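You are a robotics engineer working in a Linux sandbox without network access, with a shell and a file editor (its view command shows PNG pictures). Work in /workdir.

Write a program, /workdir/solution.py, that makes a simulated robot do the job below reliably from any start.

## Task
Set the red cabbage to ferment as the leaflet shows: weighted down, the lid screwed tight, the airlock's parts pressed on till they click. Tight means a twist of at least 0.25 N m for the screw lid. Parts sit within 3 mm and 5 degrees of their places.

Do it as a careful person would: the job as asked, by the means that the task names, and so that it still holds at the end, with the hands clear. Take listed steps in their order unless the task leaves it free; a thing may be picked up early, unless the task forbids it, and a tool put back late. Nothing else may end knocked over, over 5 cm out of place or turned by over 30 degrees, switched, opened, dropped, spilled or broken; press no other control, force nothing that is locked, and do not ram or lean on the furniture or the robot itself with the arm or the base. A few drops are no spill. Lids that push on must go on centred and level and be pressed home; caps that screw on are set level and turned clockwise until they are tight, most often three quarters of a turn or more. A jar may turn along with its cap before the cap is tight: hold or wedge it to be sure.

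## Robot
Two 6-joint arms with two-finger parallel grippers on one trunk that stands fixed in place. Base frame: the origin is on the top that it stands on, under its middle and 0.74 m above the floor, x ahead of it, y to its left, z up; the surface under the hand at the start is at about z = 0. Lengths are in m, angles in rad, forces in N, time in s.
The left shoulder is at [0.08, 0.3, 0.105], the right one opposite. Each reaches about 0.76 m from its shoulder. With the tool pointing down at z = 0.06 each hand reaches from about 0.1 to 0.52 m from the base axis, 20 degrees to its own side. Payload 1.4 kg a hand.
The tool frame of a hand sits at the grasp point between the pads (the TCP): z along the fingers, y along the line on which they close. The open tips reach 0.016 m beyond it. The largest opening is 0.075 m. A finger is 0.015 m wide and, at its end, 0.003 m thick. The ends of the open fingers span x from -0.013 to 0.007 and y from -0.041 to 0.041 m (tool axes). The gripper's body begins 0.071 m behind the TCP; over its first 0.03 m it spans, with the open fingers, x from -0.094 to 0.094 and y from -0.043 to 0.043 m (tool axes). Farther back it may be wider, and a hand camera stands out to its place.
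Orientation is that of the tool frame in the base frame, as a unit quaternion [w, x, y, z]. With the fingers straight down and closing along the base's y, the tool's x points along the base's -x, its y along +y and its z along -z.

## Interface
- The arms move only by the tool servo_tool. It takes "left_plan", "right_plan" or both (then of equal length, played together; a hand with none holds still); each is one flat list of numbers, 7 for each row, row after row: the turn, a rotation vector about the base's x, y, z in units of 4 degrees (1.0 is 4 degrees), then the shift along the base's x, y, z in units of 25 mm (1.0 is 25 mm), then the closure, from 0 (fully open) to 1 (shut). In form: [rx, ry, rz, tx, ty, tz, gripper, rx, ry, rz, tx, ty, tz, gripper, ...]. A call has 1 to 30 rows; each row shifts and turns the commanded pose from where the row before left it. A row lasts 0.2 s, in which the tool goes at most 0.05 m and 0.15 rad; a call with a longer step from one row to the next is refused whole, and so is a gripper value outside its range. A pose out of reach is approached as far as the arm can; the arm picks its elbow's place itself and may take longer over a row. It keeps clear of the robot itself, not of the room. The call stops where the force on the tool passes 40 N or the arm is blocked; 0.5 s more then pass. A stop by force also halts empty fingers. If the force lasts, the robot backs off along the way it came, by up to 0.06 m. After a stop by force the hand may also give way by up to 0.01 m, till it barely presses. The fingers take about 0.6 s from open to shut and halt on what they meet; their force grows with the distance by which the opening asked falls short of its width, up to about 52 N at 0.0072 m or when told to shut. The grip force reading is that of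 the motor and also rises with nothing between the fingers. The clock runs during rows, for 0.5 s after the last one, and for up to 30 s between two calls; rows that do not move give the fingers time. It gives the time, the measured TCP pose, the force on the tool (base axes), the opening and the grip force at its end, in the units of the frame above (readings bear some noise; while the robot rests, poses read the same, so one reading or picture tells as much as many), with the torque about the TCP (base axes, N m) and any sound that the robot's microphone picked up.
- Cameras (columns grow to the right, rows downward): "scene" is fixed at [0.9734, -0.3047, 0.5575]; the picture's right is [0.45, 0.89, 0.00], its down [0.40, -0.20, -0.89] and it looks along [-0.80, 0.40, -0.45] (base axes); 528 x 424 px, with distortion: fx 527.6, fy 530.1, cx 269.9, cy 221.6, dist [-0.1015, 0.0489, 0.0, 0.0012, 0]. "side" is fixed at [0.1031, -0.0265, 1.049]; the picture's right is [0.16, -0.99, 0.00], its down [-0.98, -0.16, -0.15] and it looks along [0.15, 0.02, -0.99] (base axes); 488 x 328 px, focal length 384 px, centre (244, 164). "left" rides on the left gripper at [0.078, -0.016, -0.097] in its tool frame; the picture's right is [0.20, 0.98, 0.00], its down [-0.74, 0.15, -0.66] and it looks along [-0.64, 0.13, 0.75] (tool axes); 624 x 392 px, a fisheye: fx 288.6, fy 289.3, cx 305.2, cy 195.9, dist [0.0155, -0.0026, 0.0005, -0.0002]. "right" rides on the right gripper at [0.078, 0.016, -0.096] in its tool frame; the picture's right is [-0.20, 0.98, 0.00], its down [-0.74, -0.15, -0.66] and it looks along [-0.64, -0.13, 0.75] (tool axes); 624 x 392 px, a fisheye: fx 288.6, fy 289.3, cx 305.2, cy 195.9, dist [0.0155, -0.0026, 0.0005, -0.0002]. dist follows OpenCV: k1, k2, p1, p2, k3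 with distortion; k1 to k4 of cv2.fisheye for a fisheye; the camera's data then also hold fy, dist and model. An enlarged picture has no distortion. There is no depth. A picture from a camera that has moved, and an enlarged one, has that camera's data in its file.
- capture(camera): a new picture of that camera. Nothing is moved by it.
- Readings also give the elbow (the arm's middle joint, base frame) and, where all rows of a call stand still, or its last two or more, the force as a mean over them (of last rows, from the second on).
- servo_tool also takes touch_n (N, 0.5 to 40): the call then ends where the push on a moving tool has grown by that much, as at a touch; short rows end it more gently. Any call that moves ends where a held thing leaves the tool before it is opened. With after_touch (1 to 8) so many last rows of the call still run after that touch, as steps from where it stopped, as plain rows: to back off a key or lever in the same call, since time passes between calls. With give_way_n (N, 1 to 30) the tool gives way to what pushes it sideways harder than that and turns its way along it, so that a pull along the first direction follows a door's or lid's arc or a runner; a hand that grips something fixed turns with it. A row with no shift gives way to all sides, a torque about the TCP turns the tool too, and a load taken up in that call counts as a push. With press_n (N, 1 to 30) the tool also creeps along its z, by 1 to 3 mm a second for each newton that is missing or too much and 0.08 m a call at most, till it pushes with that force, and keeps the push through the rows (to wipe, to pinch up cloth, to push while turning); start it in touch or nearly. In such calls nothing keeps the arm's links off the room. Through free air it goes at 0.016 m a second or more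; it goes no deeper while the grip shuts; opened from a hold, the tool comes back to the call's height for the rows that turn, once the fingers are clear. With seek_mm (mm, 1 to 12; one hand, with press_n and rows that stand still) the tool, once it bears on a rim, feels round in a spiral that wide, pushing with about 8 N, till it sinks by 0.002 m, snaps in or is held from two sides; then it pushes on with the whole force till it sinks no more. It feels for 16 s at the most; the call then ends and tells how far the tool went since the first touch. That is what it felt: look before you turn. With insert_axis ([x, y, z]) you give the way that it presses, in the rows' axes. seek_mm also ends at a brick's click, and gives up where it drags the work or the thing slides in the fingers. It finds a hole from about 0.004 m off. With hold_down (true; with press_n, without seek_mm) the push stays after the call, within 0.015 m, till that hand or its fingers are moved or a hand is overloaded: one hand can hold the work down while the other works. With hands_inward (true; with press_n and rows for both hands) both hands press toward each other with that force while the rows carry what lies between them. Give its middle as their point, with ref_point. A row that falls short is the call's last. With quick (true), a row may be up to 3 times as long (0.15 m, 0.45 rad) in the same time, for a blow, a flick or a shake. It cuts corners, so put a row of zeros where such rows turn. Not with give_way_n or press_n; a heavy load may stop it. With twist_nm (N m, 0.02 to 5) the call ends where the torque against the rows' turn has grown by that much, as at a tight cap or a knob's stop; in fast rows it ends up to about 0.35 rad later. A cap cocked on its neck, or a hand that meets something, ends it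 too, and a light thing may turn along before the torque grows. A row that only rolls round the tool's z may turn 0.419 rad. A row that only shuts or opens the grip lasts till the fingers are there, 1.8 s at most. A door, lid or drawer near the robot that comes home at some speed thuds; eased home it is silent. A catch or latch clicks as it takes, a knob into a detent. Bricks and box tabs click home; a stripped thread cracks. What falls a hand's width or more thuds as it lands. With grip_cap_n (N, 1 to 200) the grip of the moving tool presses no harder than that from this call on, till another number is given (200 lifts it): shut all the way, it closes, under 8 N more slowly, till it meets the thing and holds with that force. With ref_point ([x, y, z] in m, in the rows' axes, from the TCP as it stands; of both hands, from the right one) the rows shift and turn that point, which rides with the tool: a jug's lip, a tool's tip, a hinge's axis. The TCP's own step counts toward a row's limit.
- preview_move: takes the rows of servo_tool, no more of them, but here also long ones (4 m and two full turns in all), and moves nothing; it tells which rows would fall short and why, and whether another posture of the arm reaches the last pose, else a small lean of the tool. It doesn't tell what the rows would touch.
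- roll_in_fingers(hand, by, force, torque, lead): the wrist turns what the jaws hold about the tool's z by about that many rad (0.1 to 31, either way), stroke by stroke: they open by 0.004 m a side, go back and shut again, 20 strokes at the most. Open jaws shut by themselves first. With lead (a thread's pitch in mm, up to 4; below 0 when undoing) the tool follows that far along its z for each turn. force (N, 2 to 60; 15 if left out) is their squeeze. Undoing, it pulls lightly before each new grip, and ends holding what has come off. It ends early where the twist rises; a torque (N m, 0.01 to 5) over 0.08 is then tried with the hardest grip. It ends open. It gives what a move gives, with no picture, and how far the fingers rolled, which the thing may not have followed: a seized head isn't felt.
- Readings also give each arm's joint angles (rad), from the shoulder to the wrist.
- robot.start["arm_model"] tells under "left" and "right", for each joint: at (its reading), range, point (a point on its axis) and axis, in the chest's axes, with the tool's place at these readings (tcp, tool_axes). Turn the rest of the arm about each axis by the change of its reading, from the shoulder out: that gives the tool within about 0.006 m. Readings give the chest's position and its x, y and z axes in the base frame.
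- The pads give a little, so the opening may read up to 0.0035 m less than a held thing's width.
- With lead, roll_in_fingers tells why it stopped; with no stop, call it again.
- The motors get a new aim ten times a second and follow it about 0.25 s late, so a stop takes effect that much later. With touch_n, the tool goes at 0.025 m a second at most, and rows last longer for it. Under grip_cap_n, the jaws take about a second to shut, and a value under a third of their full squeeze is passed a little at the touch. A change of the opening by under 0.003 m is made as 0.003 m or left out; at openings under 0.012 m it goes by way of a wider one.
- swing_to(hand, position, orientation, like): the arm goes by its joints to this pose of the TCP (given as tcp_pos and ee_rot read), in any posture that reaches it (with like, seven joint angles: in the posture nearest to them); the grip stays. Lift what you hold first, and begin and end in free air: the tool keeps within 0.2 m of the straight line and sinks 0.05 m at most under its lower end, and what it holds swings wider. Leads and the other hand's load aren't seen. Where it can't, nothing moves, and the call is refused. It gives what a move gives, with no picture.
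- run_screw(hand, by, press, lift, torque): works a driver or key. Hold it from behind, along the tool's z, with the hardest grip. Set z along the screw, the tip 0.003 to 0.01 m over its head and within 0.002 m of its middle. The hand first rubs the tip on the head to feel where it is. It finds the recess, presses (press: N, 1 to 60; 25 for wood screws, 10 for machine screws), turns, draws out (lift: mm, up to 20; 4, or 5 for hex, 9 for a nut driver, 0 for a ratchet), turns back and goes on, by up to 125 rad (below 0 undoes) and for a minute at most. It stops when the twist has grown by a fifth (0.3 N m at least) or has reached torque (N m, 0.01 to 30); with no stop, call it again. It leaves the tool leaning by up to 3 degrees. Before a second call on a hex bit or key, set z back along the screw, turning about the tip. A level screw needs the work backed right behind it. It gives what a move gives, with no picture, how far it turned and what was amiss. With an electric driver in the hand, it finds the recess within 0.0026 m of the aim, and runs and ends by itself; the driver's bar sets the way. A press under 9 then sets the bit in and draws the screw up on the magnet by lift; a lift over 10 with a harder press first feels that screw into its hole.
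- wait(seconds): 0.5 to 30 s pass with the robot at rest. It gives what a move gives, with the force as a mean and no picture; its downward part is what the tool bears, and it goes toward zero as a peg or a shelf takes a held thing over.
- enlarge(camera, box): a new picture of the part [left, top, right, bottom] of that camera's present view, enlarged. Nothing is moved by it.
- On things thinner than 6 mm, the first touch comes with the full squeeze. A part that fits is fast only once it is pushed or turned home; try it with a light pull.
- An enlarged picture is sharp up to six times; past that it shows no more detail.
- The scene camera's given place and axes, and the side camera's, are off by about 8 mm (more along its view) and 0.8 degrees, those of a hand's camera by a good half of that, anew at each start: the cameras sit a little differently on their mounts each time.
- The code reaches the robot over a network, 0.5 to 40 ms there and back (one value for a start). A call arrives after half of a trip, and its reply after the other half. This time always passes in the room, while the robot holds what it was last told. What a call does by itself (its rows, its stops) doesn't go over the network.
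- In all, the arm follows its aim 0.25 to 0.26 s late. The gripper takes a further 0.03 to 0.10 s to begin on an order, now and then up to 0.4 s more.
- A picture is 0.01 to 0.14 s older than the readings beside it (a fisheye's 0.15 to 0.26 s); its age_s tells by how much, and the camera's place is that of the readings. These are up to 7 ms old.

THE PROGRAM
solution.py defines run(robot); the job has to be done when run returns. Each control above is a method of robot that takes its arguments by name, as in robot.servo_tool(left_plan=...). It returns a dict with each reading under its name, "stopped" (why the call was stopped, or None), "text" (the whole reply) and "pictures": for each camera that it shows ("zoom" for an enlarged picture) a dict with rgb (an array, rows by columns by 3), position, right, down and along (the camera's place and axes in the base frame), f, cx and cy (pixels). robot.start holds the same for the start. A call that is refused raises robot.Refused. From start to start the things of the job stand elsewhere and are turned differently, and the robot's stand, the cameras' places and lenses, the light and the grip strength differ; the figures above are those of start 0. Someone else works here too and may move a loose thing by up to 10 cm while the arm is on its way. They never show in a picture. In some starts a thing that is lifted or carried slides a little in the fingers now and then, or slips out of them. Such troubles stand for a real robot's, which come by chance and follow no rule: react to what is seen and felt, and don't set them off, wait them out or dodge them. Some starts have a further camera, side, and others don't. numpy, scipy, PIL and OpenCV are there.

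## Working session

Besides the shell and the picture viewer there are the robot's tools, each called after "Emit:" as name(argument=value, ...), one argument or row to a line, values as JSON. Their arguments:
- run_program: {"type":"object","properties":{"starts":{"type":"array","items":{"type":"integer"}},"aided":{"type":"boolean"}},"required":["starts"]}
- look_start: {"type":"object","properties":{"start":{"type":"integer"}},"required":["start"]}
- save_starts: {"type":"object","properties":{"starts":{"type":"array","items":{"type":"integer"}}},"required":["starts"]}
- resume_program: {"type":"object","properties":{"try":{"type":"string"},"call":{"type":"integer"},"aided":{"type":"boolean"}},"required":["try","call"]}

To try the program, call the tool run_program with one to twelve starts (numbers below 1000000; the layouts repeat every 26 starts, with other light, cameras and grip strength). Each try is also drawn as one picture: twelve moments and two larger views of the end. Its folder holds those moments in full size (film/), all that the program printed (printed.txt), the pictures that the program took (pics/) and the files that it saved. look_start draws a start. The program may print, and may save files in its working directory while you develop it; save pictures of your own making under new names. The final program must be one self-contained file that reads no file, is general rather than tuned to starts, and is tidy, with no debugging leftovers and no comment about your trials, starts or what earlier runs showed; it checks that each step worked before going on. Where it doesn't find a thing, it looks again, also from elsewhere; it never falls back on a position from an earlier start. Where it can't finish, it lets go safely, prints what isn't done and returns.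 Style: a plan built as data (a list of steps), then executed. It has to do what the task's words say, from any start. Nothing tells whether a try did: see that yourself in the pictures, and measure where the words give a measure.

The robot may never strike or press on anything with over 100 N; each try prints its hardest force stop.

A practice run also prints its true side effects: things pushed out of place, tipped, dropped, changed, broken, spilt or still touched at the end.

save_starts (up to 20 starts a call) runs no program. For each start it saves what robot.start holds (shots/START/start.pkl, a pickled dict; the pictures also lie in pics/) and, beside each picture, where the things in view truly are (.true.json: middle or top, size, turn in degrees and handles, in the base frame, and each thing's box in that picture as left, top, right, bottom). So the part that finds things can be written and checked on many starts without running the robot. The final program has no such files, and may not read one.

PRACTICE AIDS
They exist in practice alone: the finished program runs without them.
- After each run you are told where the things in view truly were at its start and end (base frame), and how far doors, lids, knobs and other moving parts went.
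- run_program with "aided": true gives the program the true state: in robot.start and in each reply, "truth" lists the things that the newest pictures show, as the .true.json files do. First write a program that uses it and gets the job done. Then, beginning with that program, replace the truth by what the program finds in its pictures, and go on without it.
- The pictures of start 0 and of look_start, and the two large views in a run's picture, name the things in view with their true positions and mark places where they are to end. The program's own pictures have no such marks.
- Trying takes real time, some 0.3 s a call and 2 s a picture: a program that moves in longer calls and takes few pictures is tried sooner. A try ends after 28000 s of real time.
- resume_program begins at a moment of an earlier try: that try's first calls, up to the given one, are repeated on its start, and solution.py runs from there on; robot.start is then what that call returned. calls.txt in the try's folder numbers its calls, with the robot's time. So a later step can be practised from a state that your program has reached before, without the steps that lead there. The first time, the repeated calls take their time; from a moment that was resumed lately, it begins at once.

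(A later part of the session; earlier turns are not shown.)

```bash
cd /workdir && ls && wc -l src/*.py && cat sm.sh lg.sh build.sh && cat dev/tail.py
```

```text
an1.py
an2.py
build.sh
dev
kin.py
lg.sh
mont.py
pics
pv.py
runs
shots
sm.sh
solution.py
src
src_v1
start0
tr.py
  187 src/a_head.py
  268 src/b_vision.py
  184 src/c_arm.py
  272 src/d_world.py
  137 src/e_pilot.py
  111 src/f_lookout.py
  305 src/g_job.py
 1464 total
#!/bin/bash
# summary of setbacks per run prefix
for d in /workdir/runs/$1*; do echo -n "--- $(basename $d) $(grep -E '^  #[0-9]+ t' $d/printed.txt | tail -1 | cut -c1-17) "; awk '{ if (match($0,/[#@][0-9]+/)) n=substr($0,RSTART+1,RLENGTH-1)+0; if ($0 ~ /^== carry_out/) printf "%s@%d ", substr($5,1,4), n; if ($0 ~ /SETBACK in carry_out/) {sub(/!! SETBACK in carry_out /,""); print "\n   !!" n, $0}; if ($0 ~ /heard: (thud|crack)/) printf "[THUD%d] ", n; if ($0 ~ /Error|Not done|Refused|^Done|could not withdraw/) print $0 }' $d/printed.txt | cut -c1-220; done
#!/bin/bash
# lg.sh run from to [grep]
awk -v a=$2 -v b=$3 '{ if (match($0,/[#@][0-9]+/)) n=substr($0,RSTART+1,RLENGTH-1)+0; if (n>=a && n<=b) print }' /workdir/runs/$1/printed.txt | grep -E "${4:-.}" | sed 's/  */ /g; s/\[ /[/g; s/ \]/]/g; s/truetilt/tt/' | cut -c1-${W:-260}
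#!/bin/bash
# usage: build.sh [extra files]  (dev build);  build.sh final
cd /workdir
if [ "$1" = final ]; then cat src/*.py > solution.py; else cat src/*.py dev/tail.py "$@" > solution.py; fi
python3 -c "import ast;ast.parse(open('/workdir/solution.py').read())"


# ================================================================ development only
import pickle, time, traceback, os, base64
np.set_printoptions(precision=1, suppress=True, linewidth=220)
TRUE = {'jar': 'red cabbage jar', 'plate': 'press plate', 'weight': 'stoneware weight', 'gasket': 'silicone gasket', 'lid': 'screw lid', 'ring': 'month ring', 'bung': 'rubber bung', 'cup': 'airlock cup', 'float': 'airlock float', 'cap': 'airlock cap'}
T0 = time.time()
class Spy:
    def __init__(s, robot):
        s.r, s.start, s.Refused, s.n, s.truth, s.calls, s.job, s.states = robot, robot.start, robot.Refused, 0, None, [], None, {}
    def __getattr__(s, name):
        def call(**k):
            s.n += 1
            r = getattr(s.r, name)(**k)
            if r.get('truth'): s.truth = r['truth']
            s.calls.append((s.n, name, k, {a: b for a, b in r.items() if a != 'pictures'}))
            if name == 'enlarge':
                s.pic = r['pictures']['zoom']
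            elif name == 'servo_tool':
                h = 'left' if 'left_plan' in k else 'right'; rows = np.reshape(k[h + '_plan'], (-1, 7))
                extra = [l for l in r['text'].split('\n') if l and not l.startswith(('left_', 'right_', 'chest', 'clock', 'left joints', 'right joints'))]
                print(f"  #{s.n} t{r['clock']:.0f}/{time.time() - T0:.0f} {h[0]} n{len(rows)} d{rows[:, 3:6].sum(0) * 25} r{rows[:, :3].sum(0) * 4} -> {np.array(r[h + '_tcp_pos']) * 1e3} w{r[h + '_width'] * 1e3:.1f}/{r[h + '_finger_force']:.0f} F{np.array(r[h + '_wrist_force'])} T{r[h + '_torque']}", {a: b for a, b in k.items() if 'plan' not in a} or '', r['stopped'] or '', extra or '')
            else:
                print(f'  #{s.n}', name, r['text'][:90] if name == 'preview_move' else k, r['stopped'])
            return r
        return call
def snapshot(job):
    w = job.world; nm = lambda x: x.name if x else None
    return pickle.dumps(dict(state=w.state, cov=w.covariance.astype('f8'), last=w.last_joints, sockets={p.name: v for p, v in w.sockets.items()}, sur=w.middle and w.middle.p, worker=job.worker.name, homes={n: (p.taken_from.p, p.taken_from.R) for n, p in w.parts.items() if p.taken_from},
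        parts={n: (p.pose and (p.pose.p, p.pose.R), nm(p.holder), p.fitted) for n, p in w.parts.items()},
        grasps={n: (p.grasp.arm.name, p.grasp.taking.p, p.grasp.taking.R, p.grasp.putting.p, p.grasp.putting.R) for n, p in w.parts.items() if p.grasp},
        arms={a.name: dict(closure=a.closure) for a in w.arms}))
def restore(job, blob):
    d = pickle.loads(blob); w = job.world; A = {a.name: a for a in w.arms}
    w.state, w.covariance, w.last_joints = d['state'], d['cov'], d['last']; job.worker = A[d.get('worker', 'left')]
    w.middle = None if d['sur'] is None or not len(d['sur']) else Pose(d['sur']) if len(d['sur']) == 3 else Pose([d['sur'][3][0], d['sur'][0][1], .012])
    for n, h in d.get('homes', {}).items(): w.parts[n].taken_from = Pose(*h)
    w.sockets = {w.parts[n]: v for n, v in d['sockets'].items()}
    for n, (pose, h, f) in d['parts'].items():
        p = w.parts[n]; p.pose, p.holder, p.fitted = pose and Pose(*pose), A.get(h), f
    for n, g in d.get('grasps', {}).items(): w.parts[n].grasp = Grasp(A[g[0]], Pose(g[1], g[2]), Pose(*g[3:]) if len(g) > 4 else Pose(R=g[3]))
    for n, a in d['arms'].items(): A[n].closure = a['closure']
def instrument(job, spy):
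    w = job.world; spy.job = job; cur = {}
    def flush():
        if cur.get('im') is not None: cv2.imwrite('ov_%03d.jpg' % cur['n'], cur['im'][::-1, ::-1], [1, 88])
    op = w.photograph
    def photograph(arm, pts):
        flush(); v = op(arm, pts); v.n = spy.n; v.ov = np.ascontiguousarray(spy.pic['rgb'][..., ::-1]); cur.update(n=spy.n, im=v.ov)
        pickle.dump((snapshot(job), arm.name, {a.name: (a.reading.p, a.reading.R, a.joints, a.opening) for a in w.arms}, spy.pic, spy.truth), open('pic_%03d.pkl' % spy.n, 'wb'))
        return v
    w.photograph = photograph
    oc, oo = w.compare, w.observe
    def compare(arm, view, part):
        r = oc(arm, view, part); cur['m'] = r
        if r[0].support > 0 and cur.get('draw'):
            seen = (w.camera(arm).inverse() @ w.pose(part)).moved(r[0].twist)
            for u in view.project(view.outline(part.shape, seen, w.screens(arm, part), 9)[0]): cv2.circle(view.ov, tuple(int(x * 8) for x in u), 7, (0, 255, 0) if r[0].support > .33 else (0, 0, 255), -1, cv2.LINE_AA, 3)
        return r
    def observe(arm, view, part, *a, **k):
        cur['draw'] = 1; ok = oo(arm, view, part, *a, **k); cur['draw'] = 0; m, _, doubt = cur['m']; P = w.pose(part); c = P.outer(part.shape.height / 2 * UP); msg = ''
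        T = [t for t in spy.truth or [] if t['name'] == TRUE[part.name.split()[0]]]
        if T:
            t = min(T, key=lambda t: np.linalg.norm(c - t['centre'])); msg = f"err{(c - t['centre']) * 1e3} truetilt {t['tilt']} yaw {t.get('yaw')}"
        print(f"    @{view.n} {arm.name[0]} {part.name} {'ok' if ok else 'MISS'} s{m.support:.2f} x{m.twist @ np.linalg.solve(doubt, m.twist):.0f} tw{m.twist[:3] * 1e3}{m.twist[3:] / DEG} at{P.p * 1e3} lean{P.axis[:2] / DEG} {msg}")
        return ok
    w.compare, w.observe = compare, observe
    of = w.observe_fingers
    def fingers(arm, view):
        ok = of(arm, view); print(f'    @{view.n} fingers', ok, w.state[w.at[arm.name, 'mount']][:3] * 1e3); return ok
    w.observe_fingers = fingers
    def wrap(owner, name):
        f = getattr(owner, name)
        def g(*a, **k):
            open('state_%03d.pkl' % spy.n, 'wb').write(snapshot(job))
            print(f'== {name} after #{spy.n}', getattr(a[0], 'name', getattr(a[0], 'part', '')) if a else '', 'cpu %.0f' % time.process_time())
            try: r = f(*a, **k)
            except Setback as e:
                print('!! SETBACK in', name, e); raise
            if name == 'is_seated': print('   SEAT', a[0].name, r, np.array(job.placing(*a[:2])) / [1, 1, DEG] - [a[2].seat, 0, 0])
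            if isinstance(r, Grasp): print('   grasp', r.arm.name, 'tilt %.0f' % (angle_between(r.taking.axis, -UP) / DEG), 'spin %.0f' % (np.arctan2(r.taking.axis[1], r.taking.axis[0]) / DEG))
            return r
        setattr(owner, name, g)
    for n in WRAP:
        for o in (job, job.hands):
            if hasattr(o, n): wrap(o, n)
    return flush
WRAP = ['carry_out', 'choose_grasp', 'take', 'offer', 'insert', 'lay', 'press', 'screw', 'is_seated', 'recover', 'retire', 'put_back', 'turn_over']
RESUME = None
def experiment(job, spy): 
    if hasattr(job, 'work'): return job.work(PLAN)
    for step in PLAN:
        if not job.world.parts[step.part].fitted: job.carry_out(step)
def run(robot):
    spy = Spy(robot)
    if RESUME:
        first = pickle.load(open(f'/workdir/runs/{RESUME[0]}/first.pkl', 'rb')); spy.start = first
    pickle.dump(spy.start, open('first.pkl', 'wb'))
    job = Job(spy)
    if RESUME:
        restore(job, open(f'/workdir/runs/{RESUME[0]}/state_%03d.pkl' % RESUME[1], 'rb').read()); spy.n = RESUME[1]
        r = spy.wait(seconds=0.5)
        for a in job.world.arms: a.note(r)
    flush = instrument(job, spy)
    try: experiment(job, spy)
    except Exception: print(traceback.format_exc()[-900:])
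    finally:
        flush(); pickle.dump(spy.calls, open('calls.pkl', 'wb')); print('-' * 1600)
```

```bash
cd /workdir && cat src/a_head.py src/c_arm.py
```

```text
"""Assembles the fermenting jar in the leaflet's order.

Every part is a solid of revolution, so it is found by fitting its outline to the edges in a hand
camera's picture. The same fits feed one Kalman filter that also learns how far the arms and their
cameras lie from where they are read. One hand works while the other one watches from the side.
"""
from dataclasses import dataclass

import cv2
import numpy as np
from scipy.spatial import ConvexHull
from scipy.spatial.transform import Rotation

MM = 0.001
DEG = np.pi / 180
UP = np.array([0.0, 0.0, 1.0])
BOARD_TOP = 12 * MM
BLOCK_TOP = 40 * MM
FULL_OPENING = 75 * MM
STROKE = 75 * DEG   # how far the lid is turned with one grip
PADS = np.array([1.5, 0, 8.5]) * MM   # where the fingers hold a part, in the tool's frame


# ---------------------------------------------------------------- the parts and the plan

@dataclass(frozen=True)
class Kind:
    """A part's shape as (radius, height) polylines, and how it is held. Lengths are in mm."""
    solid: tuple
    clear: tuple = ()        # polylines that hide nothing: glass and printed lines
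    hue: tuple = ()          # range of its hue in degrees, if it has a strong colour
    plain: float = 1         # how well its outline shows
    rest: float = 0          # height of its foot over the board while it waits
    grip_width: float = 0
    grip_height: float = 0   # of the pads over its foot
    grip_side: float = 0     # of the grasp from its axis
    grip_force: float = 20


KINDS = {
    "jar": Kind(
        solid=((0, 1.4), (52.2, 1.4), (52.2, 13.1), (46.8, 13.1), (46.8, 113), (0, 113)),
        clear=(((50, 13.1), (50, 159.4), (46, 159.4)),), hue=(285, 350), plain=0.6),
    "plate": Kind(
        solid=((0, 0), (43, 0), (44.5, 1.4), (44.5, 4.6), (4.9, 4.6), (4.9, 39.7), (3, 42.7),
               (0, 42.7)),
        grip_width=10, grip_height=27, grip_force=30),
    "weight": Kind(
        solid=((5.9, 2), (7.9, 0), (23.9, 0), (25.9, 1.8), (25.9, 12.6), (23.9, 14.6), (7.9, 14.6),
               (5.9, 12.6), (5.9, 2)),
        grip_width=52, grip_height=9, grip_force=30),
    "gasket": Kind(
        solid=((40.4, 0), (43.3, 0), (45.5, 3), (45.5, 7.3), (49.5, 7.3), (49.5, 9.6), (40.4, 9.6),
               (40.4, 0)),
        hue=(185, 230), grip_width=9, grip_height=10.5, grip_side=45, grip_force=15),
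    "lid": Kind(
        solid=((0, 0), (55.25, 0), (55.25, 18.5), (54.25, 19.6), (18.55, 19.6), (18.55, 42.7),
               (16.9, 43.8), (10.5, 43.8), (8.9, 42.2), (8.9, 20)),
        grip_width=36, grip_height=35, grip_force=45),
    "ring": Kind(
        solid=((19.9, 1.1), (21, 0), (27.9, 0), (27.9, 9.5), (19.9, 9.5), (19.9, 1.1)),
        hue=(75, 165), grip_width=56, grip_height=8, grip_force=15),
    "bung": Kind(
        solid=((0, 0), (7.3, 0), (8.4, 1.5), (8.4, 14), (13, 14), (13, 24.9), (12, 26), (6.5, 26),
               (4.5, 23.9), (4.5, 14)),
        hue=(2, 22), rest=14, grip_width=26, grip_height=23, grip_force=30),
    "cup": Kind(
        solid=((0, 0), (3, 0), (4.4, 2), (4.4, 21), (5.5, 24.2), (5.5, 63.3), (4, 65.1), (0, 65.1)),
        clear=(((17, 21.2), (17, 24.2), (17, 45), (17, 46.1), (17, 72.2), (16.1, 73), (14.7, 72.6),
                (14.7, 24.2)),),
        rest=7, grip_width=34, grip_height=45, grip_force=25),
    "float": Kind(
        solid=((0, 0), (10.5, 0), (10.5, 29.7), (0, 31)),
        hue=(38, 65), grip_width=21, grip_height=25, grip_force=12),
    "cap": Kind(
        solid=((0, 0), (20.4, 0), (20.4, 10.8), (19.5, 11.8), (0, 11.8)),
        hue=(-15, 12), grip_width=41, grip_height=9, grip_force=28),
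}


@dataclass(frozen=True)
class Step:
    """One picture of the leaflet. Heights are those of the part's foot over the base's, in mm."""
    part: str
    base: str
    action: str
    mouth: float   # where the part first meets the base
    seat: float    # where it is home
    fall: float = 0   # how far it slides on by itself where the fingers cannot follow
    ease: float = 6   # how far each finger opens to let go


PLAN = [
    Step("plate", "jar", "lay", mouth=160, seat=113.2),
    Step("weight 1", "plate", "lay", mouth=42.7, seat=4.8, fall=6, ease=3),
    Step("weight 2", "plate", "lay", mouth=42.7, seat=19.7, fall=1, ease=4),
    Step("gasket", "jar", "lay", mouth=160, seat=152.7, fall=4.5),
    Step("lid", "jar", "screw", mouth=162.3, seat=147.2, fall=5),
    Step("ring", "lid", "lay", mouth=43.8, seat=19.7),
    Step("bung", "lid", "press", mouth=43.8, seat=29.8, fall=3),
    Step("cup", "bung", "press", mouth=26, seat=5, fall=3),
    Step("float", "cup", "lay", mouth=73, seat=37, fall=19),
    Step("cap", "cup", "press", mouth=73, seat=64, fall=3),
]


class Setback(Exception):
    """Something did not work; the step may be tried again."""


# ---------------------------------------------------------------- geometry

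def rot(vector):
    return cv2.Rodrigues(np.asarray(vector, float))[0]


def rotvec(matrix):
    return Rotation.from_matrix(matrix).as_rotvec()


def unit(v):
    return v / (np.linalg.norm(v, axis=-1, keepdims=True) + 1e-12)


def angle_between(a, b):
    return float(np.arccos(np.clip(a @ b, -1, 1)))


def turn_onto(a, b):
    """The smallest rotation that takes the direction a to the direction b."""
    return rot(unit(np.cross(a, b)) * angle_between(a, b))


def attitude(heading, tilt):
    """Tool axes with the fingers raised from straight down by tilt, toward heading."""
    return rot([0, 0, heading]) @ rot([0, -tilt, 0]) @ np.diag([-1.0, 1.0, -1.0])


def spread(across, up, tilt=0.0, spin=0.0):
    """Covariance of a twist (shift, turn) from standard deviations."""
    return np.diag([across, across, up, tilt, tilt, spin]) ** 2


def transfer(lever, axes=np.eye(3)):
    """Takes a twist given in these axes to the base's axes and to a pivot that lies lever away."""
    matrix = np.kron(np.eye(2), axes)
    matrix[:3, 3:] = np.cross(axes.T, lever).T
    return matrix


class Pose:
    def __init__(self, p=(0, 0, 0), R=np.eye(3)):
        self.p, self.R = np.array(p, float), R

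    def __matmul__(self, other):
        return Pose(self.p + self.R @ other.p, self.R @ other.R)

    def __add__(self, shift):
        return Pose(self.p + shift, self.R)

    @property
    def axis(self):
        return self.R[:, 2]

    def inverse(self):
        return Pose(-self.p @ self.R, self.R.T)

    def outer(self, points):
        return self.p + np.asarray(points) @ self.R.T

    def inner(self, points):
        return (points - self.p) @ self.R

    def moved(self, twist, pivot=None):
        pivot = self.p if pivot is None else pivot
        turn = rot(twist[3:])
        return Pose(pivot + twist[:3] + turn @ (self.p - pivot), turn @ self.R)

    def twist_to(self, other):
        return np.r_[other.p - self.p, rotvec(other.R @ self.R.T)]


def camera_pose(picture):
    axes = np.c_[picture["right"], picture["down"], picture["along"]]
    return Pose(picture["position"], Rotation.from_matrix(axes).as_matrix())


# ---------------------------------------------------------------- an arm as its motors tell it

class Arm:
    JOINTS = [0, 1, 3, 4, 5, 6]
    LIMIT_MARGIN = 0.05
    ROWS_PER_CALL = 30
    STIFFNESS = np.array([350, 350, 350, 13, 13, 10])   # N m per rad
    GIVE = 0.35 * MM   # per N, of the links and the pads
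    FINGER = MM * np.array([(5, 1, 10, 3), (-3, 1, 9, 3), (4, 2, -2, 4), (-12, 2, -2, 4),
                            (4, 3, -15, 5), (-22, 3, -15, 5)]
                           + [(x, 7, -32, 8) for x in (2, -17, -35)]
                           + [(x, 12, -55, 14) for x in (-2, -28, -54, -80)])
    HAND = MM * np.array([(x, y, -78, 20) for x in (-15, -45, -75) for y in (-30, 30)]
                         + [(-44, 0, -110, 35), (-44, 0, -160, 40)])

    def __init__(self, robot, name):
        self.robot, self.name = robot, name
        model, chest = robot.start["arm_model"][name], np.array(robot.start["chest position"])
        self.home = np.array(model["at"])[self.JOINTS]
        self.low, self.high = np.array(model["range"])[self.JOINTS].T
        self.points = np.array(model["point"])[self.JOINTS] + chest
        self.axes = unit(np.array(model["axis"])[self.JOINTS])
        tool_axes = Rotation.from_matrix(np.array(model["tool_axes"]).T).as_matrix()
        self.tool = Pose(chest + model["tcp"], tool_axes)
        self.foot = self.points[0] * [1, 1, 0]
        self.side = np.sign(self.foot[1])
        self.closure = 0.0
        self.heard = ""
        self.note(robot.start)
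        self.lens = robot.start["pictures"][name]
        self.mount = self.reading.inverse() @ camera_pose(self.lens)

    def note(self, reply):
        turn = Rotation.from_quat(np.roll(reply[self.name + "_ee_rot"], -1))
        self.reading = Pose(reply[self.name + "_tcp_pos"], turn.as_matrix())
        self.joints = np.array(reply[self.name + "_joint angles"])[self.JOINTS]
        self.opening = reply[self.name + "_width"]
        self.heard += str(reply.get("heard", ""))

    def has_heard_click(self):
        return "snap" in self.heard or "click" in self.heard

    def heading(self, point):
        return np.arctan2(point[1] - self.foot[1], point[0] - self.foot[0])

    def links(self, joints):
        """The frame at each joint, then the tool's."""
        frames, carried = [], Pose()
        for point, axis, change in zip(self.points, self.axes, joints - self.home):
            frames.append(Pose(carried.outer(point), carried.R))
            turn = rot(axis * change)
            carried = carried @ Pose(point - turn @ point, turn)
        return frames + [carried @ self.tool]

    def jacobian(self, links):
        axes = np.array([link.R @ axis for link, axis in zip(links, self.axes)])
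        levers = links[-1].p - np.array([link.p for link in links[:-1]])
        return np.c_[np.cross(axes, levers), axes].T

    def solve(self, pose):
        """Joint angles for a pose, and how far they stay from their limits (below 0: no reach)."""
        joints = self.home.copy()
        joints[0] = self.heading(pose.p) * self.axes[0, 2]
        for _ in range(25):
            links = self.links(joints)
            miss, J = links[-1].twist_to(pose), self.jacobian(links)
            if np.abs(miss).max() < 1e-5:
                room = np.minimum(joints - self.low, self.high - joints)
                return joints, room.min() - self.LIMIT_MARGIN
            change = np.linalg.solve(J.T @ J + 1e-6 * np.eye(6), J.T @ miss)
            joints = joints + change * min(1, 0.5 / np.abs(change).max())
        return joints, -1.0

    def within_limits(self, joints):
        return np.clip(joints, self.low + self.LIMIT_MARGIN, self.high - self.LIMIT_MARGIN)

    def ascent(self, joints, height):
        """Postures that raise the tool straight up, as far as the joints allow."""
        postures = [joints]
        while len(postures) < 20:
            links = self.links(postures[-1])
            rise, J = min(height - links[-1].p[2], 25 * MM), self.jacobian(links)
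            if rise < 2 * MM:
                break
            change = np.linalg.solve(J.T @ J + 3e-4 * np.eye(6), J[2] * rise)
            postures.append(self.within_limits(postures[-1] + change))
        return postures

    def error_modes(self, joints):
        """The tool's twist for one standard deviation of each way in which an arm is off."""
        links = self.links(joints)
        J, tool = self.jacobian(links), links[-1]
        masses = [(1, 1.4, (links[1].p + links[2].p) / 2), (2, 1.0, (links[2].p + links[3].p) / 2),
                  (3, 0.45, links[4].p), (5, 1.0, tool.outer([-0.044, 0, -0.11]))]
        load = [sum(9.8 * mass * np.cross(UP, place - links[j].p) @ J[3:, j]
                    for last, mass, place in masses if last >= j) for j in range(6)]
        modes = [J * [0.015, 0.015, 0.015, 0.04, 0.04, 0.04],
                 J * load * [0, 0.002, 0.002, 0.008, 0.015, 0.01]]
        for link, shift in zip(links, (3, 1, 1, 1, 1, 1, 6)):
            modes.append(transfer(tool.p - link.p, link.R) * ([shift * MM] * 3 + [0.003] * 3))
        return np.hstack(modes)

    def spheres(self, tool, opening):
        """The fingers, and the rest of the hand, as spheres (x, y, z, radius)."""
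        finger = self.FINGER + [0, opening / 2, 0, 0]
        camera = self.mount.outer([0, 0, -14 * MM])
        stalk = [(*(camera + [-0.04, 0, -0.008]), 0.014), (*camera, 0.019),
                 (*(self.mount.p - 0.023 * UP), 0.025)]
        groups = [np.vstack([finger, finger * [1, -1, 1, 1]]), np.vstack([self.HAND, stalk])]
        return [np.c_[tool.outer(group[:, :3]), group[:, 3]] for group in groups]

    def bearing_down(self, pose, force):
        """What to ask of the soft joints so that the tool, held at pose, pushes straight down."""
        joints = self.solve(pose + -force * self.GIVE * UP)[0]
        J = transfer(pose.R @ PADS) @ self.jacobian(self.links(joints))
        return self.links(self.within_limits(joints - force * J[2] / self.STIFFNESS))[-1]

    def rows(self, poses, start, pace):
        """Rows that lead through poses (as the motors read them), none longer than pace."""
        rows = []
        for last, pose in zip([start, *poses], poses):
            shift, turn = np.split(last.twist_to(pose), 2)
            count = int(max(np.linalg.norm(shift), 0.3 * np.linalg.norm(turn)) / pace) + 1
            rows += [[*turn / (4 * DEG * count), *shift / (25 * MM * count), self.closure]] * count
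        return rows

    def plan(self, rows):
        return {self.name + "_plan": np.ravel(rows).astype(float).tolist()}

    def reaches(self, pose):
        """Whether the robot itself, which keeps clear of its own body, would go there."""
        postures = np.linspace(self.joints, self.solve(pose)[0], 4)[1:]
        rows = self.rows([self.links(joints)[-1] for joints in postures], self.reading, np.inf)
        return "fall short" not in self.robot.preview_move(**self.plan(rows))["text"]

    def play(self, poses, rest=0, pace=38 * MM, start=None, **options):
        """Runs through poses. Start is the pose last asked for, where that is not the present one."""
        rows = self.rows(poses, start or self.reading, pace) + [[0] * 6 + [self.closure]] * rest
        for first in range(0, len(rows), self.ROWS_PER_CALL):
            plan = self.plan(rows[first:first + self.ROWS_PER_CALL])
            reply = self.robot.servo_tool(**plan, **options)
            self.note(reply)
            if "twist_nm" in options and "torque" in (reply["stopped"] or ""):
                break
            if reply["stopped"] or "out of reach" in reply["text"]:
                raise Setback(reply["stopped"] or f"the {self.name} hand cannot reach")
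        return reply

    def nudge(self, shift, lever):
        """Shifts a point of the tool a little. The wrist is left out, as it sticks."""
        J = self.jacobian(self.links(self.joints))[:, :3]
        change = np.linalg.solve((transfer(lever) @ J)[:3], shift)
        self.play([self.reading.moved(J @ change)])

    def aim_opening(self, opening):
        """The fingers go there along with the next move."""
        self.closure = float(np.clip(1 - opening / FULL_OPENING, 0, 1))

    def open(self, opening):
        self.aim_opening(opening)
        self.play([], rest=1)

    def grip(self, force):
        self.aim_opening(0)
        self.play([], rest=2, grip_cap_n=force)

    def photograph(self, rays):
        """An enlarged picture of the directions given in the camera's frame."""
        lens = self.lens
        aside = np.hypot(rays[:, :1], rays[:, 1:2]) + 1e-9
        off_axis = np.arctan2(aside, rays[:, 2:])
        if lens.get("model") != "fisheye":
            off_axis = np.tan(np.minimum(off_axis, 1.3))
        pixels = [lens["cx"], lens["cy"]] + lens["f"] * off_axis * rays[:, :2] / aside
        size = np.array(lens["rgb"].shape[1::-1])
        low, high = np.clip([pixels.min(axis=0), pixels.max(axis=0)], 0, size)
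        half = np.clip((high - low) / 2, 50, 175)
        middle = np.clip((low + high) / 2, half, size - half)
        box = [int(v) for v in np.r_[middle - half, middle + half]]
        picture = self.robot.enlarge(camera=self.name, box=box)["pictures"]["zoom"]
        self.reading = camera_pose(picture) @ self.mount.inverse()
        return View(picture)
```

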